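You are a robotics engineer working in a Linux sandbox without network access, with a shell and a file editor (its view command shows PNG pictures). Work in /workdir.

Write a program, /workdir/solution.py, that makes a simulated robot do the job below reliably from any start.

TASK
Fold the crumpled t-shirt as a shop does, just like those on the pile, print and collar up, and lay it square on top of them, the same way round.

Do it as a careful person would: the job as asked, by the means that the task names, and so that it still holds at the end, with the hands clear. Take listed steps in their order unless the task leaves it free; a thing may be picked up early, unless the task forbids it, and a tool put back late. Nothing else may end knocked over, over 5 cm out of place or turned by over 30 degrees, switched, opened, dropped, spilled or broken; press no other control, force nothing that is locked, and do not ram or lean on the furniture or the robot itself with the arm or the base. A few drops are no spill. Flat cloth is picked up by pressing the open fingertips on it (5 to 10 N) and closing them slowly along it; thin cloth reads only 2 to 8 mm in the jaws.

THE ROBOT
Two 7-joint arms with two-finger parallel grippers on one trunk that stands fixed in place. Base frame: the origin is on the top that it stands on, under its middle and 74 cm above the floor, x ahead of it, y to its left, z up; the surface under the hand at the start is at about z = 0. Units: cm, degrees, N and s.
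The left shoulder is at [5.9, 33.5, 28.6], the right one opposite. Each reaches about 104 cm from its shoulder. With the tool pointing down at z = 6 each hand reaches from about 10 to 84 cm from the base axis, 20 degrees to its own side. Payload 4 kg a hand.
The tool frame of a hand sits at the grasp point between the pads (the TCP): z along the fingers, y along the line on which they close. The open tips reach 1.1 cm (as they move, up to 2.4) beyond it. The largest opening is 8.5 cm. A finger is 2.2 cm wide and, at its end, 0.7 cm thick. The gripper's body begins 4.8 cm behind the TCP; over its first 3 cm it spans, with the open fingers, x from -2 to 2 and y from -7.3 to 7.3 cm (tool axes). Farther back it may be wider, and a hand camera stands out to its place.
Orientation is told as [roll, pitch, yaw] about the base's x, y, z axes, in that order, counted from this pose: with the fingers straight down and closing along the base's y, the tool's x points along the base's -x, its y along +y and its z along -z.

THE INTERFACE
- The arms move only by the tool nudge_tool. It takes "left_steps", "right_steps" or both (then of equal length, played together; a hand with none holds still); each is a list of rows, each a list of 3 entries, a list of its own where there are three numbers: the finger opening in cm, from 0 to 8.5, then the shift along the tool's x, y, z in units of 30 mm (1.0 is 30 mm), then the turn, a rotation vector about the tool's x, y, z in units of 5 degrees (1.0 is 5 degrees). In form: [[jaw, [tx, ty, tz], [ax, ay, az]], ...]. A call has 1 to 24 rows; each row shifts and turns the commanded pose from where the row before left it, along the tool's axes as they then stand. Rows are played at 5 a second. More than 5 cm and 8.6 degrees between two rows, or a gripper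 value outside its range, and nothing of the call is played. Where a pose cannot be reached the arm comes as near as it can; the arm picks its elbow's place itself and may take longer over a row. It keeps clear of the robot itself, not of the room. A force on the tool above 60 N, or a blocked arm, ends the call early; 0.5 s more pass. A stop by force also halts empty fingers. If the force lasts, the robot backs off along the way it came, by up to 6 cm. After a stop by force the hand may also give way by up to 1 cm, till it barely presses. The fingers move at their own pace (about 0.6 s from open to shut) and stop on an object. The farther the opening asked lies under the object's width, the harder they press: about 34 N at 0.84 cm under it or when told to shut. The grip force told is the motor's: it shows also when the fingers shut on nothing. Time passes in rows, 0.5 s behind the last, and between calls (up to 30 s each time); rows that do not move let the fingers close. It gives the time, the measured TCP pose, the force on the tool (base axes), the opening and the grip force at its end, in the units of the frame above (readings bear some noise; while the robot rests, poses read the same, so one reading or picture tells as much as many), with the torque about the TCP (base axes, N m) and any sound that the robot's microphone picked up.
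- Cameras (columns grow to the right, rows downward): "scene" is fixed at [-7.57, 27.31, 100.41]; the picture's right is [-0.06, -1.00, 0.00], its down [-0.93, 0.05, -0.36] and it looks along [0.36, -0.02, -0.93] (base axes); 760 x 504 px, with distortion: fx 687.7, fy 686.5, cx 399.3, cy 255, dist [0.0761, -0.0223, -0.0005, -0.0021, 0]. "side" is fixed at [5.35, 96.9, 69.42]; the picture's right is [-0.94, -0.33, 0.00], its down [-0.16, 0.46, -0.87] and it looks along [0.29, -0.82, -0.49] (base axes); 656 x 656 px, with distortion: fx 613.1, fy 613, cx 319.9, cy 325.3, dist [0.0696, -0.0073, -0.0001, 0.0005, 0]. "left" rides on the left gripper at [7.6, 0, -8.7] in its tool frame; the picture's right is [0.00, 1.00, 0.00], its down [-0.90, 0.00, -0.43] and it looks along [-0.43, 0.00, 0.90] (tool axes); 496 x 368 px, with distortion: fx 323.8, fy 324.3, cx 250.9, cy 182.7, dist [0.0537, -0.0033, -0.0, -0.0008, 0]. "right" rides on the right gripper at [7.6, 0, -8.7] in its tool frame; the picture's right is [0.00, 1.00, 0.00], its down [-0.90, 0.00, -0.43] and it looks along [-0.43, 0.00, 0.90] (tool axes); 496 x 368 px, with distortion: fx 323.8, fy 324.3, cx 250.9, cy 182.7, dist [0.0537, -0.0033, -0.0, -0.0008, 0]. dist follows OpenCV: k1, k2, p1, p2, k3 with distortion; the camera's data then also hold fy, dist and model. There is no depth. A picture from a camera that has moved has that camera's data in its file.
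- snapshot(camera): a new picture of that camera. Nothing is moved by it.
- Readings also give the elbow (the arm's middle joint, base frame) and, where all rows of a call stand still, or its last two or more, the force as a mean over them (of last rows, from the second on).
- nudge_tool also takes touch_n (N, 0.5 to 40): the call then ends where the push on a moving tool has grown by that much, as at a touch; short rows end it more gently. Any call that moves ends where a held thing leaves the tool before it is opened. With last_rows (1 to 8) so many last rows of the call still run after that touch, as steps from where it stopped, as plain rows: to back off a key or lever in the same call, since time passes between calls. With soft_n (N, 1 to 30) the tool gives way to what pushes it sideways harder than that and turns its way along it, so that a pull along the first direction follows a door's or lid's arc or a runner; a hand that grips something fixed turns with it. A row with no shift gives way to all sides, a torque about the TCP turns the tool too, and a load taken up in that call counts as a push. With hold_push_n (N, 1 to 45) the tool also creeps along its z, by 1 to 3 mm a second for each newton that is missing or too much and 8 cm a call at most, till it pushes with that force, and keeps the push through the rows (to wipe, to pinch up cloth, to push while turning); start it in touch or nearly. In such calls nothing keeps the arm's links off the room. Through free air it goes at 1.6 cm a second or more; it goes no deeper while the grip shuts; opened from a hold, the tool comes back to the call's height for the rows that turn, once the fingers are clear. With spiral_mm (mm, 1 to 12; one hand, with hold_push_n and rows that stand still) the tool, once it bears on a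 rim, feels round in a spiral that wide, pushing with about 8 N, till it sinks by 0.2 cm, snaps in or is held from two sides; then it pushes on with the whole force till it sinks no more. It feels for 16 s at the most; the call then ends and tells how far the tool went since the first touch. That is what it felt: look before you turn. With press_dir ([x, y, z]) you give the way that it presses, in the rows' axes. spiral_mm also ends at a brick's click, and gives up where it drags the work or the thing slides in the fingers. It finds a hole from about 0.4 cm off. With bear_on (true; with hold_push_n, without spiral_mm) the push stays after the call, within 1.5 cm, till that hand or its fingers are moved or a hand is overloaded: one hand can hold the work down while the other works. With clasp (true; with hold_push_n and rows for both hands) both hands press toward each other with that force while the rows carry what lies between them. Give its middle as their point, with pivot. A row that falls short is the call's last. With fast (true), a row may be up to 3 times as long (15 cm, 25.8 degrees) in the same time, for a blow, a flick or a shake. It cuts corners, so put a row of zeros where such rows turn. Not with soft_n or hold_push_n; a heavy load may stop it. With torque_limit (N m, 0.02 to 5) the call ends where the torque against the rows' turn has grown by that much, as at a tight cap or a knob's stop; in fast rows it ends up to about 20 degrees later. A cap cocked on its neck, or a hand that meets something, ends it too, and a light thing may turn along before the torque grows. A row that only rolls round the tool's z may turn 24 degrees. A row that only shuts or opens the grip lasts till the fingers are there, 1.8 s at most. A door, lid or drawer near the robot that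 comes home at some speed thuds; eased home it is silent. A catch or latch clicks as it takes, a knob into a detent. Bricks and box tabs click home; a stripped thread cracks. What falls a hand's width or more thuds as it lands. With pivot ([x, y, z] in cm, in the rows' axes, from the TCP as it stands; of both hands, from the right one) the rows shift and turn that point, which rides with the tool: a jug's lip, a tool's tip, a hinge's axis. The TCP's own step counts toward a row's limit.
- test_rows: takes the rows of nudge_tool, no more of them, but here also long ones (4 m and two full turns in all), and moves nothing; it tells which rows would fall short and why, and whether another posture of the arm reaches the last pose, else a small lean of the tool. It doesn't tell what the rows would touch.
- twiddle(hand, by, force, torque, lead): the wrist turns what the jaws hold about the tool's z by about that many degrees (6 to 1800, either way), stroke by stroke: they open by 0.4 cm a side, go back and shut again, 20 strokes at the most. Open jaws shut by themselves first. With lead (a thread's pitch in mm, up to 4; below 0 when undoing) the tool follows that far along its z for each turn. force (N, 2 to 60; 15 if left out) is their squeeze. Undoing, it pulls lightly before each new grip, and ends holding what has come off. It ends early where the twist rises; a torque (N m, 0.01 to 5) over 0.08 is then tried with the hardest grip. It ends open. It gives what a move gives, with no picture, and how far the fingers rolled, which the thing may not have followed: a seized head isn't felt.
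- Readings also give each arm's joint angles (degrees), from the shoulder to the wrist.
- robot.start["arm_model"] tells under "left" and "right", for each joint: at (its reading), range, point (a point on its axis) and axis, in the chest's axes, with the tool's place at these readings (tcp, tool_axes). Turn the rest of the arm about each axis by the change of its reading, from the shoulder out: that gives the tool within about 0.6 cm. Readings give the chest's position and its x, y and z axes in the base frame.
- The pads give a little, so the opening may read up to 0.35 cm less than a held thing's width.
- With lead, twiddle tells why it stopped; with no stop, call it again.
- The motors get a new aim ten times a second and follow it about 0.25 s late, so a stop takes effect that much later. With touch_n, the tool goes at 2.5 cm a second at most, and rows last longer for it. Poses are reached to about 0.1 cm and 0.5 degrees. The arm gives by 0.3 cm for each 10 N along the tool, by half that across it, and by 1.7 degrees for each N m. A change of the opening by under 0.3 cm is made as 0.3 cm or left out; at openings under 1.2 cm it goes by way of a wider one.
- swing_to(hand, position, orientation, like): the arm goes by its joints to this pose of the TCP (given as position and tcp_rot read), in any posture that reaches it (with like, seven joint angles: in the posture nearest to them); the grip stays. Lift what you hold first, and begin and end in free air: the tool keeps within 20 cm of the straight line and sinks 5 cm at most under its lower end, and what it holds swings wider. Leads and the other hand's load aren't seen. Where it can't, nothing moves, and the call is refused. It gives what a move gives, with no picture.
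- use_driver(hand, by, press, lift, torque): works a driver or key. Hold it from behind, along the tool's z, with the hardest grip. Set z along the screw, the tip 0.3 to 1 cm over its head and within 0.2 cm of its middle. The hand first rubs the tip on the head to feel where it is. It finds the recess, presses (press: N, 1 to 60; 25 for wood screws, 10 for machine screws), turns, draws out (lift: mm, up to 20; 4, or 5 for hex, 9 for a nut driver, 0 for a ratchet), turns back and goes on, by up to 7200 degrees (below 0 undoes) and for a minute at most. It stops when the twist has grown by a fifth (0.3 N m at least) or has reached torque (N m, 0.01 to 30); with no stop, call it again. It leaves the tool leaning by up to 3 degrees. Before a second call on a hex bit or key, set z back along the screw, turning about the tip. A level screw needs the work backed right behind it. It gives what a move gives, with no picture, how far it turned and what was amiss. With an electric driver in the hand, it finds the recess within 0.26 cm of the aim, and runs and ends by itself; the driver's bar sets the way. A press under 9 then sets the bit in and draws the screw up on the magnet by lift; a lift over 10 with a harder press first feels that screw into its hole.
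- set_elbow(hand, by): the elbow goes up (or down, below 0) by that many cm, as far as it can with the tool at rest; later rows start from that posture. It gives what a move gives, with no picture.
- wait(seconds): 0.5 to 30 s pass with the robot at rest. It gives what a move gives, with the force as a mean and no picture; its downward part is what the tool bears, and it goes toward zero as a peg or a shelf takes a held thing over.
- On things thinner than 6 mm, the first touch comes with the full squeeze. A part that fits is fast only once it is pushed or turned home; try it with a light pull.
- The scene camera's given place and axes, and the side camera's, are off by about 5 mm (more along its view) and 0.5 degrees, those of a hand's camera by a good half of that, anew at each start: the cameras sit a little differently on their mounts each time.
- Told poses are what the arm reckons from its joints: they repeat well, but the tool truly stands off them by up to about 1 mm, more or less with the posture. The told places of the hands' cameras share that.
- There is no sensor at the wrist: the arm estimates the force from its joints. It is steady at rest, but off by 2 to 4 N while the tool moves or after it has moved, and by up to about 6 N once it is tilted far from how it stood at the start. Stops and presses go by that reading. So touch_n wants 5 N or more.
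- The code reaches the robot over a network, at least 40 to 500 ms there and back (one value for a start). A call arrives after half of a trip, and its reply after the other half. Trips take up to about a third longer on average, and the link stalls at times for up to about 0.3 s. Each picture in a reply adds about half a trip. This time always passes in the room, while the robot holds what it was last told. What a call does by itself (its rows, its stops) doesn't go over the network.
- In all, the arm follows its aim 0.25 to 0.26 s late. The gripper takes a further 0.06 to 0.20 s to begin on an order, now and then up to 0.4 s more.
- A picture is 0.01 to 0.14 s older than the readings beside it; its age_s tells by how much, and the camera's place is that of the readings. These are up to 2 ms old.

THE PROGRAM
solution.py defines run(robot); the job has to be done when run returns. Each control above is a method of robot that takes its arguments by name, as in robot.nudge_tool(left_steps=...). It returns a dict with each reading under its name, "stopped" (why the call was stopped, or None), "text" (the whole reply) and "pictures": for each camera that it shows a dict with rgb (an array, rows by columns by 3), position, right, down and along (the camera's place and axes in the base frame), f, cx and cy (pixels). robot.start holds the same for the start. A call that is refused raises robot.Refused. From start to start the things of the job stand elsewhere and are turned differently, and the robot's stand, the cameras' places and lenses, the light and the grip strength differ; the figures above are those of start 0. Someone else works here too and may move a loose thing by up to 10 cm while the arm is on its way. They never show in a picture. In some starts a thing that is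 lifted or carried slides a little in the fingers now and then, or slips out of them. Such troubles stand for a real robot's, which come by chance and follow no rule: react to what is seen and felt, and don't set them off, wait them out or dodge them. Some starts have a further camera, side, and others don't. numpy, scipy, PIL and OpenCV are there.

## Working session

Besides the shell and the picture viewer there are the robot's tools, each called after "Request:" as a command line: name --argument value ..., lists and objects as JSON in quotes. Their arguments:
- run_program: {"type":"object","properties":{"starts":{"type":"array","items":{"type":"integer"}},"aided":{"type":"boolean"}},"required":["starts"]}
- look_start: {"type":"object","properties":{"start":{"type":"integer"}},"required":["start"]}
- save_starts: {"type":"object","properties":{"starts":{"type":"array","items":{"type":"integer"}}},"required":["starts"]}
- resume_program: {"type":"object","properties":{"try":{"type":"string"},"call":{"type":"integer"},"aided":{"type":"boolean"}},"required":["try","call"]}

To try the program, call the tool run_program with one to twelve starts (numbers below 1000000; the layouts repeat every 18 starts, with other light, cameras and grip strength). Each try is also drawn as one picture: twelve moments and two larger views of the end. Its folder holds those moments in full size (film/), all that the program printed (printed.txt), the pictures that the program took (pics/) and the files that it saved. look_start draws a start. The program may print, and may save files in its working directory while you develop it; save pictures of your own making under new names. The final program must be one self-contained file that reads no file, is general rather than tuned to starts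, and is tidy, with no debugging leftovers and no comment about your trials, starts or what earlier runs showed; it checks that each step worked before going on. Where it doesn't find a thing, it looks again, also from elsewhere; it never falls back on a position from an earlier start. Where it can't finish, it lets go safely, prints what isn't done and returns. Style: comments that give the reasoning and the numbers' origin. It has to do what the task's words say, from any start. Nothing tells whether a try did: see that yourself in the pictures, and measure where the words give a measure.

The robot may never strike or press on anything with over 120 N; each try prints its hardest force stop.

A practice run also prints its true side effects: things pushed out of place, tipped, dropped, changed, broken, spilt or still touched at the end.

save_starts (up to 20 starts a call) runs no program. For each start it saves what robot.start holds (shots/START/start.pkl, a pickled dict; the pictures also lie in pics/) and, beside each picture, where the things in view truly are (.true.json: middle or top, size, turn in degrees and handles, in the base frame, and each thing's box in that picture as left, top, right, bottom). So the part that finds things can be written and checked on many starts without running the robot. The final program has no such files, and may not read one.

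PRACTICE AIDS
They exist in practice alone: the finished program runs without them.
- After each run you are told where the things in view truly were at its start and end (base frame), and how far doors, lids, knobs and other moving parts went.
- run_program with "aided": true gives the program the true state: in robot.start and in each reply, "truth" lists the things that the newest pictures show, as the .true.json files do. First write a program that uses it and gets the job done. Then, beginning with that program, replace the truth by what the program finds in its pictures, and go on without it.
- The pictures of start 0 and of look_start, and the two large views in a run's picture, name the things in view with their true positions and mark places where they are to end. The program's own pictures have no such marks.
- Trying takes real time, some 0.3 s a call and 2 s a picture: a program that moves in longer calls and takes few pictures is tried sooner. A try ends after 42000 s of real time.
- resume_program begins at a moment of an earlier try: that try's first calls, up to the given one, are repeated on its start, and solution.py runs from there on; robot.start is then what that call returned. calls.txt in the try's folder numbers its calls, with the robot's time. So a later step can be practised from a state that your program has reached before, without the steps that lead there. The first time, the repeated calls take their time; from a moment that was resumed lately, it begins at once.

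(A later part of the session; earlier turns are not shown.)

```bash
cd /workdir && cat dev/a_base.py dev/b_room.py
```

```text
import collections
import itertools
import re

import cv2
import numpy as np
from scipy import ndimage
from scipy.optimize import minimize
from scipy.sparse.csgraph import dijkstra
from scipy.spatial import cKDTree
from scipy.spatial.transform import Rotation

HANDS = ('left', 'right')
OTHER = {'left': 'right', 'right': 'left'}
SIDES = (-1, 1)
UP = np.array([0., 0., 1.])


class Trouble(Exception):
    """A step could not be planned, or did not go as planned."""


# ---------------------------------------------------------------- geometry

def unit(v):
    v = np.asarray(v, float)
    return v / np.maximum(np.linalg.norm(v, axis=-1, keepdims=True), 1e-9)


def heading(deg):
    return np.array([np.cos(np.radians(deg)), np.sin(np.radians(deg))])


def bearing(v):
    return np.degrees(np.arctan2(v[1], v[0]))


def wrap(deg):
    return (deg + 180) % 360 - 180


def turn2(deg):
    c, s = heading(deg)
    return np.array([[c, -s], [s, c]])


def at(xy, z):
    return np.array([xy[0], xy[1], z], float)


def facing(pair, inside):
    """The bearing that the edge through two points faces, away from the point `inside`."""
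    out = bearing(pair[1] - pair[0]) + 90
    return out + 180 * ((inside - np.mean(pair, 0)) @ heading(out) > 0)


class Frame:
    """Axes on the table whose y points to a shirt's collar; `outline` is the shirt's, in these axes."""
    outline = None

    def __init__(self, origin, collar):
        self.origin, self.collar, self.axes = origin, collar, turn2(collar - 90)

    def world(self, xy):
        return self.origin + np.asarray(xy, float) @ self.axes.T

    def local(self, xy):
        return (xy - self.origin) @ self.axes

    def side_at(self, side, y):
        """How far out the cloth reaches on this side (1 or -1) at this y."""
        near = self.outline[abs(self.outline[:, 1] - y) < 1]
        return (side * near[:, 0]).max() if len(near) else 0.

    def end_at(self, end, x):
        """The y that the cloth reaches at this x, toward the collar (1) or the hem (-1)."""
        near = self.outline[abs(self.outline[:, 0] - x) < 1]
        return end * (end * near[:, 1]).max() if len(near) else -20.


def about(axis, deg):
    """Rotation matrices about base axis 0, 1 or 2; deg may be an array."""
    a = np.radians(np.asarray(deg, float))
    i, j = (axis + 1) % 3, (axis + 2) % 3
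    R = np.zeros(a.shape + (3, 3))
    R[..., axis, axis] = 1
    R[..., i, i] = R[..., j, j] = np.cos(a)
    R[..., j, i] = np.sin(a)
    R[..., i, j] = -np.sin(a)
    return R


TOOL_DOWN = np.diag([-1., 1., -1.])


def tool(yaw, pitch=0., roll=0.):
    """Tool axes for told angles. At pitch 0 the hand's camera looks toward the yaw;
    a positive pitch tips the fingers toward the camera's side."""
    return about(2, yaw) @ about(1, pitch) @ about(0, roll) @ TOOL_DOWN


def told_angles(R):
    return Rotation.from_matrix(R @ TOOL_DOWN).as_euler('xyz', degrees=True)


def turn_between(A, B):
    return Rotation.from_matrix(A.T @ B).as_rotvec(degrees=True)


# ---------------------------------------------------------------- cameras

def project(cam, points):
    """Pixels of base-frame points; far outside the picture for what the lens cannot see."""
    d = np.asarray(points, float) - cam['position']
    depth = d @ cam['along']
    x, y = (d @ cam[k] / np.maximum(depth, 1e-3) for k in ('right', 'down'))
    k1, k2, p1, p2, k3 = cam.get('dist', np.zeros(5))
    r2 = np.minimum(x * x + y * y, 2.0)
    gain = 1 + r2 * (k1 + r2 * (k2 + r2 * k3))
    u = x * gain + 2 * p1 * x * y + p2 * (r2 + 2 * x * x)
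    v = y * gain + 2 * p2 * x * y + p1 * (r2 + 2 * y * y)
    pixel = np.stack([cam['cx'] + cam['f'] * u, cam['cy'] + cam.get('fy', cam['f']) * v], -1)
    return np.where(((depth < 1) | (r2 >= 2.0))[..., None], -1e4, pixel)


def on_plane(cam, pixels, z):
    """Where the rays through these pixels meet the level z."""
    K = np.array([[cam['f'], 0, cam['cx']], [0, cam.get('fy', cam['f']), cam['cy']], [0, 0, 1]])
    xy = cv2.undistortPoints(np.asarray(pixels, float).reshape(-1, 1, 2), K,
                             np.asarray(cam.get('dist', np.zeros(5)), float)).reshape(-1, 2)
    ray = xy[:, :1] * cam['right'] + xy[:, 1:] * cam['down'] + cam['along']
    reach = (z - cam['position'][2]) / np.minimum(ray[:, 2], -0.05)
    return (cam['position'] + ray * reach[:, None])[:, :2]


class Chart:
    """A square map of a level plane; its columns run along `angle`, its rows 90 degrees on."""

    def __init__(self, centre, half, scale, angle=0.):
        self.centre, self.scale, self.axes = np.asarray(centre, float), scale, turn2(angle)
        self.n = int(2 * half * scale)

    def world(self, pixels):
        return self.centre + (np.asarray(pixels) - (self.n - 1) / 2) / self.scale @ self.axes.T

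    def pixel(self, xy):
        return (np.asarray(xy) - self.centre) @ self.axes * self.scale + (self.n - 1) / 2

    def cells(self):
        return self.world(np.stack(np.meshgrid(np.arange(self.n), np.arange(self.n)), -1))

    def warp(self, cam, z, *images):
        xy = self.cells()
        uv = project(cam, np.dstack([xy, np.full(xy.shape[:2], z)])).astype(np.float32)
        return [cv2.remap(np.asarray(im, np.float32), uv[..., 0], uv[..., 1], cv2.INTER_LINEAR) for im in images]

    def fill(self, polygon):
        out = np.zeros((self.n, self.n), np.uint8)
        cv2.fillPoly(out, [np.round(self.pixel(polygon) * 16).astype(np.int32)], 1, shift=4)
        return out > 0

    def read(self, image, xy):
        p = self.pixel(xy)
        return ndimage.map_coordinates(np.asarray(image, np.float32), [p[..., 1], p[..., 0]], order=1, mode='nearest')


def disc(radius):
    r = max(1, int(round(radius)))
    return cv2.getStructuringElement(cv2.MORPH_ELLIPSE, (2 * r + 1, 2 * r + 1))


def grow(mask, radius):
    return cv2.dilate(mask.astype(np.uint8), disc(radius)) > 0


def shrink(mask, radius):
    return cv2.erode(mask.astype(np.uint8), disc(radius)) > 0


# ---------------------------------------------------------------- the robot's body

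# Link lengths as read off robot.start['arm_model']; its side offsets (under 1 cm) are left to the margins.
SHOULDER = {'left': np.array([6., 33., 28.6]), 'right': np.array([6., -33., 28.6])}
MIRROR = {'left': 1, 'right': -1}
UPPER_ARM, FOREARM, WRIST_TO_TCP = 42.1, 31.4, 31.0
JOINT_LIMIT = np.array([175, 126, 175, 145, 175, 117, 175])
LENS = np.array([7.6, 0., -8.7])
LENS_PITCH = 25.5  # the pitch at which a hand's camera looks straight down
# Balls (x, y, z, radius) that cover the hand, in tool axes: fingers, knuckles, body, camera, wrist module.
HAND_BALLS = np.array([[0, 2, -1, 2.2], [0, -2, -1, 2.2], [0, 4, -6, 3.4], [0, -4, -6, 3.4], [0, 0, -11, 4.8],
                       [8, 0, -9.5, 2.8], [0, 0, -16, 4.6], [5.5, 2.5, -16, 3], [5.5, -2.5, -16, 3],
                       [0, 0, -21, 4.6], [0, 0, -26, 4.8], [0, 0, -31, 6]])
FEET = np.array([(6, 33, 5), (6, -33, 5), (0, 0, 5.5), (-6, 0, 4)])  # x, y and radius of what stands on the table
# Balls that cover the camera mast between the arms, as triangulated from the fixed cameras.
MAST = np.array([[1.5, 0, 5, 6], [-6, 0, 7, 6], [-12, 0, 78, 9]]
                + [[0.5 - 0.22 * z, 0, z, 3] for z in range(12, 76, 4)])


def forward(hand, q):
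    """Elbow, wrist and tool axes for joint angles q[..., 7]."""
    q, s = np.asarray(q, float), MIRROR[hand]
    R = about(2, -s * q[..., 0]) @ about(1, q[..., 1])
    elbow = SHOULDER[hand] + UPPER_ARM * R[..., 2]
    R = R @ about(2, s * q[..., 2]) @ about(1, q[..., 3])
    wrist = elbow + FOREARM * R[..., 2]
    return elbow, wrist, R @ about(2, s * q[..., 4]) @ about(1, q[..., 5]) @ about(2, s * q[..., 6] + 180)


def inverse(hand, p, R):
    """Joint angles with the elbow up, the posture the arm itself keeps to; NaN out of reach."""
    s = MIRROR[hand]
    w = p - WRIST_TO_TCP * R[..., 2] - SHOULDER[hand]
    azimuth = np.degrees(np.arctan2(w[..., 1], w[..., 0]))
    span = np.linalg.norm(w, axis=-1)
    with np.errstate(invalid='ignore'):
        bend = np.arccos((span ** 2 - UPPER_ARM ** 2 - FOREARM ** 2) / (2 * UPPER_ARM * FOREARM))
    lean = np.arccos(w[..., 2] / span) - np.arctan2(FOREARM * np.sin(bend), UPPER_ARM + FOREARM * np.cos(bend))
    W = np.swapaxes(about(2, azimuth) @ about(1, np.degrees(lean + bend)), -1, -2) @ R
    wrist = np.degrees([np.arctan2(W[..., 1, 2], W[..., 0, 2]), np.arccos(np.clip(W[..., 2, 2], -1, 1)),
                        np.arctan2(-W[..., 2, 1], W[..., 2, 0])])
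    return np.stack([-s * azimuth, np.degrees(lean), 0 * span, np.degrees(bend),
                     s * wrist[0], wrist[1], s * wrist[2]], -1)


def drifted(hand, planned):
    """The postures in which the arm really goes through the poses of these: it changes its joints as little as
    it can, so the elbow lags behind the hand's swing by up to 25 cm."""
    q, taken = planned[0], [planned[0]]
    for a, b in zip(planned, planned[1:]):
        for goal in a + np.outer((0.33, 0.67, 1, 1), b - a):
            _, wrist, R = forward(hand, np.vstack([goal, q, q + 0.01 * np.eye(7)]))
            place = np.c_[wrist, WRIST_TO_TCP * R.reshape(-1, 9)]
            q = q + np.linalg.lstsq((place[2:] - place[1]).T / 0.01, place[0] - place[1], rcond=0.01)[0]
        taken.append(q)
    return np.array(taken)


def arm_balls(hand, q):
    """Balls [..., n, 4] that cover the moving links; the hand's come last."""
    elbow, wrist, R = forward(hand, q)
    shoulder = np.broadcast_to(SHOULDER[hand], elbow.shape)
    links = [shoulder + t * (elbow - shoulder) for t in np.linspace(0.16, 1, 7)]
    links += [elbow + t * (wrist - elbow) for t in (0.2, 0.4, 0.6, 0.8)]
    tcp = wrist + WRIST_TO_TCP * R[..., 2]
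    centres = np.concatenate([np.stack(links, -2), tcp[..., None, :] + HAND_BALLS[:, :3] @ np.swapaxes(R, -1, -2)], -2)
    radii = np.r_[6, 5.2, 5, 5, 5, 5.5, 7, 5.5, 5, 5, 5, HAND_BALLS[:, 3]]
    return np.concatenate([centres, np.broadcast_to(radii[:, None], centres.shape[:-1] + (1,))], -1)


def column_balls(hand):
    return np.array([[*SHOULDER[hand][:2], z, r] for z, r in ((3, 5), (9, 5), (15, 5), (21, 5.5), (28, 7))])


def gap_between(a, b):
    """The narrowest gap between two sets of balls."""
    d = np.linalg.norm(a[..., :, None, :3] - b[..., None, :, :3], axis=-1) - a[..., :, None, 3] - b[..., None, :, 3]
    return d.min((-1, -2))


def hidden_by_robot(cam, name, joints):
    """The pixels of a picture that the robot covers."""
    h, w = cam['rgb'].shape[:2]
    mask = np.zeros((h, w), np.uint8)
    balls = [MAST] + [column_balls(k) for k in HANDS]
    for k in HANDS:
        arm = arm_balls(k, joints[k])
        balls.append(arm[:-len(HAND_BALLS)] if k == name else arm)
    balls = np.vstack(balls)
    shell = unit([d for d in itertools.product((-1, 0, 1), repeat=3) if any(d)])
    for outline in project(cam, balls[:, None, :3] + shell * (balls[:, None, 3:] + 1.5)):
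        outline = outline[outline[:, 0] > -5e3]
        if len(outline) > 2:
            cv2.fillConvexPoly(mask, cv2.convexHull(outline.astype(np.int32)), 1)
    if name in HANDS:
        # The hand's own open fingers: blocks from 4 cm out, and from just beyond their tips back.
        for side in (-1, 1):
            block = np.array(list(itertools.product((-1.25, 1.3), (4.05 * side, 5.5 * side), (1.3, -4.5)))) - LENS
            view = dict(cam, position=np.zeros(3), right=np.array([0, 1., 0]),
                        down=np.array([-.902, 0, -.431]), along=np.array([-.431, 0, .902]))
            outline = np.vstack([project(view, block), [[w / 2 + side * w * 0.6, h * 0.9], [w / 2 + side * w * 0.6, h * 1.2]]])
            cv2.fillConvexPoly(mask, cv2.convexHull(outline.astype(np.int32)), 1)
    return mask > 0


# ---------------------------------------------------------------- the room

def cloth_pixels(rgb):
    """Teal and the print's blue. The table is grey and the wall brown, so neither lacks this much red."""
    r, g, b = np.moveaxis(cv2.GaussianBlur(np.asarray(rgb, np.float32), (0, 0), 0.7), -1, 0)
    return ((g + b) / 2 - r > 0.24 * np.maximum(g, b) + 3) & (b > 0.75 * g)


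class Room:
    """The table top as a rectangle, and which of its sides have a wall, voted from every picture so far."""

    def __init__(self):
        self.chart = Chart((10, 0), 130, 1.0)
        self.seen, self.alike, self.joined, self.wood = np.zeros((4, self.chart.n, self.chart.n))
        # The robot stands on the table, so the strip that joins its three feet is table.
        self.feet = np.array([[x + dx, y + dy] for x, y in ((6, 33), (6, -33), (0, 0))
                              for dx, dy in ((3, 0), (-3, 0), (0, 3), (0, -3))], float)
        self.top = self.chart.fill(cv2.convexHull(self.feet.astype(np.float32))[:, 0])
        self.pile, self.ease, self.waiting = None, None, {h: drawn_in(self, h) for h in HANDS}
        self.shaded = np.linalg.norm(self.chart.cells()[:, :, None] - self.feet, axis=-1).min(-1) < 6

    def add(self, cam):
        """Vote for the cells that are smooth and of the table's colour, and against the others."""
        rgb = cv2.GaussianBlur(cam['rgb'].astype(np.float32), (0, 0), 1.5) + 2
        light = np.log(rgb.mean(-1))
        rough = np.hypot(cv2.Sobel(light, -1, 1, 0), cv2.Sobel(light, -1, 0, 1)) / 8
        cloth = cloth_pixels(cam['rgb'])
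        rgb, rough, free, cloth = self.chart.warp(cam, 0, rgb, cv2.dilate(rough, disc(1)), ~cam['hidden'], cloth)
        free = (free > 0.99) & ~grow(cloth > 0.2, 4) & ~self.shaded
        sample = free & self.top
        if sample.sum() < 40:
            return
        tint = np.log(np.maximum(rgb, 1) / np.median(rgb[sample], 0))
        light, warmth = tint.mean(-1), tint[..., 0] - tint[..., 2]
        alike = (abs(warmth) < 0.055) & (light > -0.35) & (light < 0.3) & (rough < 0.012)
        # Grey flagstones have the table's colour, but an edge always parts them from it.
        parts = ndimage.label(alike & free)[0]
        self.joined += np.isin(parts, parts[sample & alike])
        self.alike += free & alike
        self.seen += free
        self.wood += free * ((warmth > 0.13) & (light < -0.3))

    def fit(self):
        """The rectangle round the feet that gathers the most votes; unseen cells count slightly against."""
        score = np.select([self.seen == 0, 2 * self.alike < self.seen, self.joined > 0], [-0.05, -8, 1], 0.3)
        best = max(self._fit_at(score, a) for a in range(0, 90, 3))
        _, self.angle, lo, hi = max(self._fit_at(score, best[1] + a) for a in np.arange(-2, 2.1, 0.5))
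        self.axes, self.lo, self.hi = turn2(self.angle), np.array(lo), np.array(hi)
        self.corners = np.array([lo, (hi[0], lo[1]), hi, (lo[0], hi[1])]) @ self.axes.T
        self.top |= shrink(self.chart.fill(self.corners), 3) & (score > 0)
        self.sides = [(s * self.axes[:, k], s * bound[k]) for k in (0, 1) for s, bound in ((-1, lo), (1, hi))]
        cells = self.chart.cells()
        wood = []
        for i, (normal, offset) in enumerate(self.sides):
            k = 1 - i // 2
            beyond, along = cells @ normal - offset, cells @ self.axes[:, k]
            strip = (beyond > 2) & (beyond < 14) & (along > lo[k]) & (along < hi[k])
            wood.append((self.wood[strip].sum() + 30) / (self.seen[strip].sum() + 50))
        # The table is pushed up to the wall with its woodiest long side; a sign on that wall is flush with the
        # edge. Any other side that may have a wall beyond it gets 15 cm of air.
        k = int(np.argmin(self.hi - self.lo))
        self.back = 2 * k + int(wood[2 * k + 1] > wood[2 * k])
        self.walls = [(normal, offset + (1 if i == self.back else 15)) for i, (normal, offset) in enumerate(self.sides)
                      if i == self.back or (wood[i] > 0.45 and i // 2 != k)]

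    def _fit_at(self, score, angle):
        turned = Chart((0, 0), 130, 1.0, angle)
        total = cv2.integral(self.chart.read(score, turned.cells()).astype(np.float64))
        feet = turned.pixel(self.feet).astype(int)
        (u0, v0), (u1, v1) = feet.min(0), feet.max(0)
        a, b, c, d = u0, u1, v0, v1
        for _ in range(5):
            run = total[d] - total[c]
            a, b = np.argmin(run[:u0 + 1]), u1 + np.argmax(run[u1:])
            run = total[:, b] - total[:, a]
            c, d = np.argmin(run[:v0 + 1]), v1 + np.argmax(run[v1:])
        half = turned.n / 2
        return run[d] - run[c], angle, (a - half, c - half), (b - half, d - half)

    def clearance(self, balls):
        """How far balls [..., n, 4] keep from the walls, the table and the pile."""
        xy, z, r = balls[..., :2], balls[..., 2], balls[..., 3]
        gap = z - r + 1
        for normal, offset in self.walls:
            gap = np.minimum(gap, offset - xy @ normal - r)
        if self.pile:
            outside = np.maximum(abs(self.pile.local(xy)) - self.pile.size / 2, 0)
            gap = np.minimum(gap, np.sqrt((outside ** 2).sum(-1) + np.maximum(z - self.pile.top, 0) ** 2) - r + 1)
        return gap.min(-1)

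    def elbow_room(self, xy):
        """How far points on the table lie from the robot's feet, the pile and the wall; and from the open edges."""
        blocked = self.sides[self.back][1] + 5 - xy @ self.sides[self.back][0]  # the wall itself stands about 5 cm off
        for x, y, r in FEET:
            blocked = np.minimum(blocked, np.linalg.norm(xy - (x, y), axis=-1) - r)
        if self.pile:
            outside = abs(self.pile.local(xy)) - self.pile.size / 2 - 0.7
            blocked = np.minimum(blocked, np.linalg.norm(np.maximum(outside, 0), axis=-1) + np.minimum(outside.max(-1), 0))
        # The fitted rectangle is about 1 cm shy of each true edge, whose blur votes against it.
        return blocked, np.min([offset + 1 - xy @ normal for normal, offset in self.sides], 0)
```

```bash
cd /workdir && cat dev/c_plan.py dev/d_arms.py dev/e_eyes.py
```

```text
# ---------------------------------------------------------------- planning the arms

TIP = 2.3  # the nearly shut fingertips reach this far beyond the TCP; paths are told for that point
SELF_GAP = 1.5  # kept between the robot's own parts, beyond the balls that cover them
APPROACH = 11  # the height from which the fingertips go straight down
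LEAN_STEP = 9
LEANS = np.array([(x, y) for x in range(-63, 64, LEAN_STEP) for y in range(-63, 64, LEAN_STEP)
                  if np.hypot(x, y) < 68], float)
LEAN_CHANGE = np.linalg.norm(LEANS[:, None] - LEANS, axis=-1)
FIXED_PARTS = {h: np.vstack([MAST, column_balls(OTHER[h])]) for h in HANDS}


def leaned(yaw, lean):
    """Tool axes at this yaw, with the hand's body leaning from upright by the level vector `lean` (degrees)."""
    lean = np.asarray(lean, float)
    axis = np.stack([-lean[..., 1], lean[..., 0], 0 * lean[..., 0]], -1)
    tilt = Rotation.from_rotvec(axis.reshape(-1, 3), degrees=True).as_matrix().reshape(lean.shape[:-1] + (3, 3))
    return tilt @ tool(yaw)


def joints_for(hand, tip, R):
    return inverse(hand, tip - TIP * R[..., 2], R)


def slack(room, hand, q, other=None):
    """The least room (cm) that postures q leave to anything; 4 degrees to a joint's end count as 1 cm."""
    lost = np.isnan(q).any(-1)
    q = np.nan_to_num(q)
    balls = arm_balls(hand, q)
    gaps = [room.clearance(balls), gap_between(balls, FIXED_PARTS[hand]) - SELF_GAP,
            gap_between(balls[..., -len(HAND_BALLS):, :], column_balls(hand)) - SELF_GAP,
            (JOINT_LIMIT - (8, 5, 0, 3, 70, 5, 14) - abs(q)).min(-1) / 4,
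            (q[..., 3] - 26) / 5, (q[..., 5] - 14) / 4]  # a straight elbow or wrist is singular
    if other is not None:
        gaps.append(gap_between(balls, other) - SELF_GAP)
    return np.where(lost, -20, np.min(gaps, 0))


def real_slack(room, paths):
    """The least room left along the joint paths {hand: q} of both arms, once their elbows have drifted."""
    real = {h: drifted(h, q) if len(q) > 1 else q for h, q in paths.items()}
    balls = {h: arm_balls(h, q) for h, q in real.items()}
    return min(gap_between(*balls.values()).min(),
               *(min(room.clearance(b).min(), gap_between(b, FIXED_PARTS[h]).min()) for h, b in balls.items()))


class Way:
    """How a pinched point is to be carried: the fingertips' points, and how far the cloth has turned at each.
    The jaws close along the bearing `closing`, give or take `play`, and may then twist the cloth by `give`;
    `wish` are the leans that suit the cloth best. With `ends_level`, both fingertips come down together."""

    def __init__(self, tips, turns, closing, play=30, wish=0., give=35, ends_level=False):
        self.tips, self.closing, self.play, self.give = np.asarray(tips, float), closing, play, give
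        self.turns, self.ends_level = np.broadcast_to(np.asarray(turns, float), len(self.tips)), ends_level
        self.wish = np.broadcast_to(wish, (len(self.tips), 2))

    def holds(self, room, hand):
        """The ways for this hand to pinch, best first: (cost, yaws, lean). Both fingertips must meet the
        table together, so the hand may lean only about the line on which they close."""
        off, side, pitch = np.array(list(itertools.product(np.linspace(-self.play, self.play, 1 + 2 * (self.play // 15)),
                                                           (90, -90), range(-48, 49, 8)))).T
        yaw = self.closing + side + off
        lean = heading(yaw).T * pitch[:, None]
        R = leaned(yaw, lean)
        room_left = np.minimum(*(slack(room, hand, joints_for(hand, self.tips[0] + z * UP, R)) for z in (0, APPROACH)))
        # The last joint is at mid range with the camera outward; it must not run into its end on the way.
        azimuth = np.unwrap(bearing((self.tips - SHOULDER[hand]).T), period=360)
        wound = wrap(yaw - azimuth[0] - 180)[:, None] + self.turns - azimuth + azimuth[0]
        twist = np.clip(np.clip(wound, -140, 140) - wound, -self.give, self.give) * np.minimum(np.arange(len(azimuth)) / 3, 1)
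        wound = abs(wound + twist).max(1)
        cost = (((lean - self.wish[0]) ** 2).sum(1) / 600 + (off / 40) ** 2 + np.maximum(1.5 - room_left, 0) ** 2
                + (np.maximum(wound - 120, 0) / 30) ** 2 + (abs(twist).max(1) / 30) ** 2)
        return [(cost[i], yaw[i] + self.turns + twist[i], lean[i])
                for i in np.argsort(cost) if room_left[i] > 0 and wound[i] < 160]


class Track:
    """A way with a hand on it: the tool's yaw and lean at each point."""

    def __init__(self, hand, way, yaws, lean):
        self.hand, self.way, self.tips, self.wish, self.yaws = hand, way, way.tips.copy(), way.wish, yaws
        self.leans = np.tile(lean, (len(self.tips), 1))

    def axes(self):
        return leaned(self.yaws, self.leans)

    def joints(self):
        return joints_for(self.hand, self.tips, self.axes())

    def balls(self):
        return arm_balls(self.hand, np.nan_to_num(self.joints()))

    def poses(self):
        return [(tip - TIP * R[:, 2], R) for tip, R in zip(self.tips, self.axes())]

    def choose_leans(self, room, other):
        """Lean as little as reach and clearance allow: a shortest path over a grid of leans."""
        R = leaned(self.yaws[:, None], np.broadcast_to(LEANS, (len(self.tips),) + LEANS.shape))
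        room_left = slack(room, self.hand, joints_for(self.hand, self.tips[:, None], R), other[:, None])
        cost = ((LEANS - self.wish[:, None]) ** 2).sum(-1) / 900 + 3 * np.maximum(1.2 - room_left, 0) ** 2 + 30 * (room_left < 0)
        cost[-1] += self.way.ends_level * (LEANS @ heading(self.yaws[-1] + 90) / 3) ** 2
        change = np.where(LEAN_CHANGE < 2.3 * LEAN_STEP, (LEAN_CHANGE / 14) ** 2, 1e4)
        total, back = (np.linalg.norm(LEANS - self.leans[0], axis=-1) / 8) ** 2 + cost[1], []
        for row in cost[2:]:
            ways = total[:, None] + change
            back.append(ways.argmin(0))
            total = ways.min(0) + row
        nodes = [int(total.argmin())]
        for step in back[::-1]:
            nodes.append(step[nodes[-1]])
        self.leans[1:] = LEANS[nodes[::-1]]


class Carry:
    """Tracks that are played together, with the resting posture of a hand that has none."""

    def __init__(self, room, tracks):
        self.room, self.tracks, self.hands, self.rest = room, tracks, [t.hand for t in tracks], {}
        for t in tracks:
            t.choose_leans(room, np.full((len(t.tips), 1, 4), (0, 0, -99, 1)))
        if len(tracks) == 1:
            idle, t = OTHER[tracks[0].hand], tracks[0]
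            cloth = np.array([[x, y, z, 8] for x, y, top in t.tips for z in (0, top / 2)])
            self.rest[idle] = parking(room, idle, np.vstack([t.balls()[::2, 5::2].reshape(-1, 4), cloth]))
        for t in (tracks + tracks[::-1][1:]):
            if self.least_slack() > 1.2:
                break
            t.choose_leans(room, self.beside(t))
        self.slack = min(self.least_slack(), self.choose_approach())
        if self.slack > 0:
            self.slack = min(self.slack, real_slack(room, {h: q[None] for h, q in self.rest.items()}
                                                    | {t.hand: np.vstack([self.approach[t.hand], t.joints()]) for t in tracks}))
        self.strain = sum(((t.leans - t.wish)[[0, -1]] ** 2).sum() / 600 + ((t.leans - t.wish) ** 2).sum(1).mean() / 900
                          for t in tracks) + max(1.2 - self.slack, 0) ** 2

    def beside(self, track):
        other = OTHER[track.hand]
        if other in self.rest:
            return np.tile(arm_balls(other, self.rest[other]), (len(track.tips), 1, 1))
        return next(t.balls() for t in self.tracks if t.hand == other)

    def least_slack(self):
        # A jump of a wrist joint means that it would have to turn through its end.
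        return min(-20 if abs(np.diff(t.joints(), axis=0)).max() > 100 else
                   slack(self.room, t.hand, t.joints(), self.beside(t)).min() for t in self.tracks)

    def choose_approach(self):
        """The postures from which the hands go down to pinch: two hands start a little apart, so that the
        second can swing in beside the first. Returns the room that they leave."""
        middle, options = np.mean([t.tips[0] for t in self.tracks], 0), []
        for spread in (0, 2, 4):
            q = {t.hand: joints_for(t.hand, t.tips[0] + APPROACH * UP + spread * unit(t.tips[0] - middle), t.axes()[0])
                 for t in self.tracks} | self.rest
            balls = {h: arm_balls(h, np.nan_to_num(q[h])) for h in HANDS}
            room_left = min(slack(self.room, h, q[h], balls[OTHER[h]]) for h in self.hands)
            options.append((min(room_left, 1) + min(gap_between(*balls.values()), 7) / 10 - spread / 100, room_left, q))
        _, room_left, self.approach = max(options, key=lambda o: o[0])
        return room_left

    def paths(self, first, end=None):
        return {t.hand: t.poses()[first:end] for t in self.tracks}


def plan_carry(room, ways, orders=None, tries=3):
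    """The best Carry along these ways (one or two), or None."""
    options = []
    for hands in orders or itertools.permutations(HANDS, len(ways)):
        holds = [way.holds(room, hand)[:18] for hand, way in zip(hands, ways)]
        if not all(holds):
            continue
        apart = np.full([len(some) for some in holds], 9.)
        for height in (0, APPROACH) if len(ways) > 1 else ():
            spread = unit(ways[0].tips[0] - ways[1].tips[0]) * 2 * (height > 0)
            first, second = (np.array([arm_balls(hand, np.nan_to_num(joints_for(
                hand, way.tips[0] + height * UP + sign * spread, leaned(yaws[0], lean)))) for _, yaws, lean in some])
                for hand, way, some, sign in zip(hands, ways, holds, (1, -1)))
            apart = np.minimum(apart, gap_between(first[:, None], second) - SELF_GAP)
        for pick in np.argwhere(apart > 0):
            chosen = [some[i] for some, i in zip(holds, pick)]
            options.append((sum(c[0] for c in chosen) + max(1.5 - apart[tuple(pick)], 0) ** 2, hands, chosen))
    best, tried = None, []
    for cost, hands, chosen in sorted(options, key=lambda o: o[0]):
        yaws = np.array([c[1][0] for c in chosen])
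        if any(hands == h and abs(wrap(yaws - y)).max() < 40 for h, y in tried):
            continue
        tried.append((hands, yaws))
        carry = Carry(room, [Track(h, way, *hold[1:]) for h, way, hold in zip(hands, ways, chosen)])
        carry.strain += cost / 3
        if carry.slack > 0 and (best is None or carry.strain < best.strain):
            best = carry
        if len(tried) >= tries or (best and best.strain < 2):
            break
    return best


def route(room, hand, start, goal, other):
    """Joint waypoints from start to goal, clear of everything and above the cloth; None if there are none."""
    ends = np.array([start, goal], float)
    least = min(0.5, slack(room, hand, ends, other).min() - 0.3)
    floor = min(11, (arm_balls(hand, ends)[..., 2] - arm_balls(hand, ends)[..., 3]).min() - 1)

    def free(a, b):
        q = np.linspace(a, b, 3 + int(abs(b - a)[:4].max() / 4 + abs(b - a)[4:].max() / 15))
        balls = arm_balls(hand, q)
        return slack(room, hand, q, other).min() >= least and (balls[..., 2] - balls[..., 3]).min() >= floor

    # Detours lead through postures with the arm drawn in or raised. The shortest way is tried,
    # and a blocked piece of it struck off, till one is free.
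    vias = np.array([[b, lean, 0, bend, 0, wrist, ends[:, 6].mean()] for b in range(-160, 161, 20) for lean, bend, wrist in
                     ((-12, 100, 92), (-25, 125, 80), (-8, 78, 108), (10, 95, 75), (-30, 100, 108), (5, 125, 50), (-38, 135, 75))])
    nodes = np.vstack([ends, vias[slack(room, hand, vias, other) > 0.5]])
    apart = abs(nodes[:, None] - nodes) @ (1, 1, .5, .7, .2, .3, .1)
    length, tested = apart + 25, set()
    length[2:, 2:][apart[2:, 2:] > 110] = np.inf
    for _ in range(150):
        before = dijkstra(length, indices=1, return_predecessors=True)[1]
        if before[0] < 0:
            break
        way = [0]
        while way[-1] != 1:
            way.append(before[way[-1]])
        for a, b in zip(way, way[1:]):
            if (a, b) not in tested and not free(nodes[a], nodes[b]):
                length[a, b] = length[b, a] = np.inf
                break
            tested.add((a, b))
        else:
            return list(nodes[way[1:]])
    return None


def drawn_in(room, hand, start=None):
    """The postures in which an arm can wait; with `start`, those that the wall does not cut off from there."""
    q = np.array([[b, lean, 0, bend, 0, 180 - lean - bend, 0] for b in range(-130, 131, 10)
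                  for lean, bend in ((-10, 100), (-20, 122))], float)
    if start is None:
        return q
    reached = [p for p in q[slack(room, hand, q) > 0.5] if route(room, hand, start, p, None)]
    return np.array(reached) if reached else q


def parking(room, hand, away_from):
    """The drawn-in posture that keeps the arm farthest from these balls."""
    q = room.waiting[hand]
    apart = gap_between(arm_balls(hand, q)[:, 5:], away_from)
    score = np.minimum(apart, 28) - 10 * np.maximum(1.5 - slack(room, hand, q), 0) - abs(q[:, 0]) / 40
    return q[score.argmax()]


# ---------------------------------------------------------------- moving the arms

class Arms:
    """The robot's calls in base-frame terms."""

    def __init__(self, robot, room):
        self.robot, self.room, self.state = robot, room, robot.start
        self.jaw = {h: 8.5 for h in HANDS}

    def pose(self, hand):
        roll, pitch, yaw = self.state[hand + '_tcp_rot']
        return np.array(self.state[hand + '_position'], float), tool(yaw, pitch, roll)

    def tip(self, hand):
        p, R = self.pose(hand)
        return p + TIP * R[:, 2]

    def joints(self, hand):
        return np.array(self.state[hand + '_joint angles'], float)

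    def balls(self, hand):
        return arm_balls(hand, self.joints(hand))

    def gap(self, hand):
        return self.state[hand + '_finger_gap']

    def mark(self, name, cam):
        return dict(cam, rgb=balanced(cam['rgb']), hidden=hidden_by_robot(cam, name, {h: self.joints(h) for h in HANDS}))

    def picture(self, name):
        return self.mark(name, self.robot.snapshot(camera=name)['pictures'][name])

    def _send(self, rows, **options):
        self.state = self.robot.nudge_tool(**{h + '_steps': r for h, r in rows.items()}, **options)

    def play(self, paths, stride=4.8, **options):
        """Run the hands through lists of poses; True if they arrived. A row that falls short ends its call,
        so the rest is sent again from there, without the pose that was out of reach."""
        goals = list(zip(*paths.values()))
        while goals:
            here = {h: self.pose(h) for h in paths}
            rows, leg_of_row = {h: [] for h in paths}, []
            for leg, goal in enumerate(goals):
                steps = {h: (p - here[h][0], turn_between(here[h][1], R)) for h, (p, R) in zip(paths, goal)}
                n = max(1 + int(max(np.linalg.norm(d) / stride, np.linalg.norm(w) / 8.3)) for d, w in steps.values())
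                for (h, (d, w)), pose in zip(steps.items(), goal):
                    for i in range(n):
                        R = here[h][1] @ Rotation.from_rotvec(w * i / n, degrees=True).as_matrix()
                        rows[h].append([float(self.jaw[h]), (R.T @ d / n / 3).tolist(), (w / n / 5).tolist()])
                    here[h] = pose
                leg_of_row += [leg] * n
            self._send({h: r[:24] for h, r in rows.items()}, **options)
            if self.state['stopped']:
                return False
            short = re.search(r'as far as the arm can: row (\d+)', self.state['text'])
            goals = goals[leg_of_row[int(short[1]) - 1] + 1:] if short else goals[(leg_of_row + [len(goals)])[min(24, len(leg_of_row))]:]
        return all(np.linalg.norm(self.pose(h)[0] - path[-1][0]) < 3 for h, path in paths.items())

    def must_play(self, paths, **options):
        """Like play, but only the cloth's slipping out may end the move early."""
        if not self.play(paths, **options) and 'left the tool' not in (self.state['stopped'] or ''):
            raise Trouble('an arm did not get along its way: %s' % (self.state['stopped'] or 'out of reach'))

    def work_jaws(self, openings, **options):
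        self._send({h: [[float(w), [0, 0, 0], [0, 0, 0]] for w in ws] for h, ws in openings.items()}, **options)
        self.jaw.update({h: ws[-1] for h, ws in openings.items()})

    def _swing(self, hand, goal):
        """By the joints, in pieces whose bow stays well within the 20 cm that swing_to allows."""
        start = self.joints(hand)
        pieces = 1 + int(abs(goal - start)[0] * 0.011)
        for q in np.linspace(start, goal, pieces + 1)[1:]:
            _, wrist, R = forward(hand, q)
            p = wrist + WRIST_TO_TCP * R[:, 2]
            try:
                self.state = self.robot.swing_to(hand=hand, position=p.tolist(), orientation=told_angles(R).tolist(),
                                                 like=q.tolist())
            except self.robot.Refused:
                _, wrists, axes = forward(hand, np.linspace(self.joints(hand), q, 12)[1:])
                self.play({hand: list(zip(wrists + WRIST_TO_TCP * axes[..., 2], axes))})
            if np.linalg.norm(self.pose(hand)[0] - p) > 2:
                raise Trouble('the %s arm did not get to where it was sent' % hand)

    def find_ways(self, goals, making_way=True):
        """Moves [(hand, waypoints)] that bring the arms to these postures, one making way if need be."""
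        orders = [[(h, goals[h]) for h in order] for order in itertools.permutations(goals)]
        for h in HANDS if making_way else ():
            passing = np.vstack([arm_balls(OTHER[h], q) for q in
                                 np.linspace(self.joints(OTHER[h]), goals.get(OTHER[h], self.joints(OTHER[h])), 4)])
            orders.append([(h, parking(self.room, h, passing))] + [(k, goals[k]) for k in (OTHER[h], h) if k in goals])
        for order in orders:
            now, moves = {h: self.joints(h) for h in HANDS}, []
            for hand, goal in order:
                way = route(self.room, hand, now[hand], goal, arm_balls(OTHER[hand], now[OTHER[hand]]))
                if way is None or slack(self.room, hand, goal, arm_balls(OTHER[hand], now[OTHER[hand]])) < -0.5:
                    break
                moves.append((hand, way))
                now[hand] = goal
            else:
                return moves
        return None

    def travel(self, goals):
        moves = self.find_ways(goals)
        if moves is None:
            raise Trouble('no free way for the arms')
        for hand, way in moves:
            for q in way:
                if abs(q - self.joints(hand)).max() > 3:
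                    self._swing(hand, q)


# ---------------------------------------------------------------- looking

def balanced(rgb):
    """The picture with the table, its largest bright and colourless part, made a neutral 180."""
    px = rgb[::4, ::4].reshape(-1, 3).astype(np.float32)
    plain = px[np.ptp(px, axis=1) < 0.27 * px.max(1)]
    if len(plain) < 300:
        return rgb.astype(np.float32)
    light = plain.sum(1)
    return rgb * (180 / np.maximum(np.median(plain[light >= np.median(light)], 0), 1)).astype(np.float32)


def in_view(lens, eye, R, points, balls):
    """Which points a hand's camera at `eye` would see past its open fingers and the robot's links."""
    h, w = lens['rgb'].shape[:2]
    u, v = project(dict(lens, position=eye, right=R[:, 1], down=R @ (-.902, 0, -.431), along=R @ (-.431, 0, .902)),
                   points).T
    framed = (u > 6) & (u < w - 6) & (v > 6) & (v < h - 6) & ((v < 0.6 * h) | (abs(u - w / 2) < 0.2 * w))
    rays, centres = points - eye, balls[:, :3] - eye
    t = np.clip(rays @ centres.T / (rays ** 2).sum(1)[:, None], 0, 1)
    return framed & (np.linalg.norm(t[..., None] * rays[:, None] - centres, axis=-1) > balls[:, 3] + 1).all(1)


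def look_at(arms, points, heights=(50, 57, 64), avoid=()):
    """A hand's picture of these points from as nearly above as may be, and away from the places in `avoid`."""
    room, centre = arms.room, (points.min(0) + points.max(0)) / 2
    eyes = np.array([centre + (x, y, z) for x in range(-24, 25, 8) for y in range(-24, 25, 8) for z in heights])
    eyes, yaws = np.repeat(eyes, 12, 0), np.tile(np.arange(0, 360, 30), len(eyes))
    off = eyes - centre
    slant = np.degrees(np.arctan2(np.hypot(*off[:, :2].T), off[:, 2]))
    # The points are put 8 degrees above the middle of the picture, whose lower corners the fingers cover.
    R = leaned(0, unit(off[:, :2]) * slant[:, None]) @ TOOL_DOWN @ tool(yaws, LENS_PITCH - 8)
    cost = (slant / 20) ** 2 + off[:, 2] / 40
    for place in avoid:
        cost += np.maximum(18 - np.linalg.norm((eyes - place)[:, :2], axis=1), 0)
    sight = np.array([[*(centre + (0, 0, z)), np.ptp(points[:, :2], axis=0).max() / 2.5] for z in (0, 25, 50)])
    options = []
    for hand in HANDS:
        other, lens = OTHER[hand], arms.robot.start['pictures'][hand]
        q = inverse(hand, eyes - R @ LENS, R)
        for rest, effort in ((arms.joints(other), 0), (parking(room, other, np.vstack([sight, column_balls(hand)])), .3)):
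            beside = arm_balls(other, rest)
            able = np.flatnonzero(slack(room, hand, q, beside) > 1)
            for i in able[np.argsort(cost[able])[:150]]:
                balls = np.vstack([beside, MAST, *map(column_balls, HANDS), arm_balls(hand, q[i])[:-len(HAND_BALLS)]])
                missed = 1 - in_view(lens, eyes[i], R[i], points, balls).mean()
                way = abs(q[i] - arms.joints(hand)).max() / 400
                options.append((20 * missed + cost[i] + effort + way, hand, {other: rest, hand: q[i]}))
    for _, hand, goals in sorted(options, key=lambda o: o[0])[:25]:
        if arms.find_ways(goals) is not None:
            arms.travel(goals)
            if arms.jaw[hand] < 8.5:
                arms.work_jaws({hand: [8.5]})
            cam = arms.picture(hand)
            room.add(cam)
            return cam
    raise Trouble('no place to look from')


def patch(centre, radius, z=0.):
    """Points that fill a level disc."""
    return np.array([at(centre + radius * r * heading(a), z) for r in (0.5, 1) for a in range(0, 360, 20)])
```

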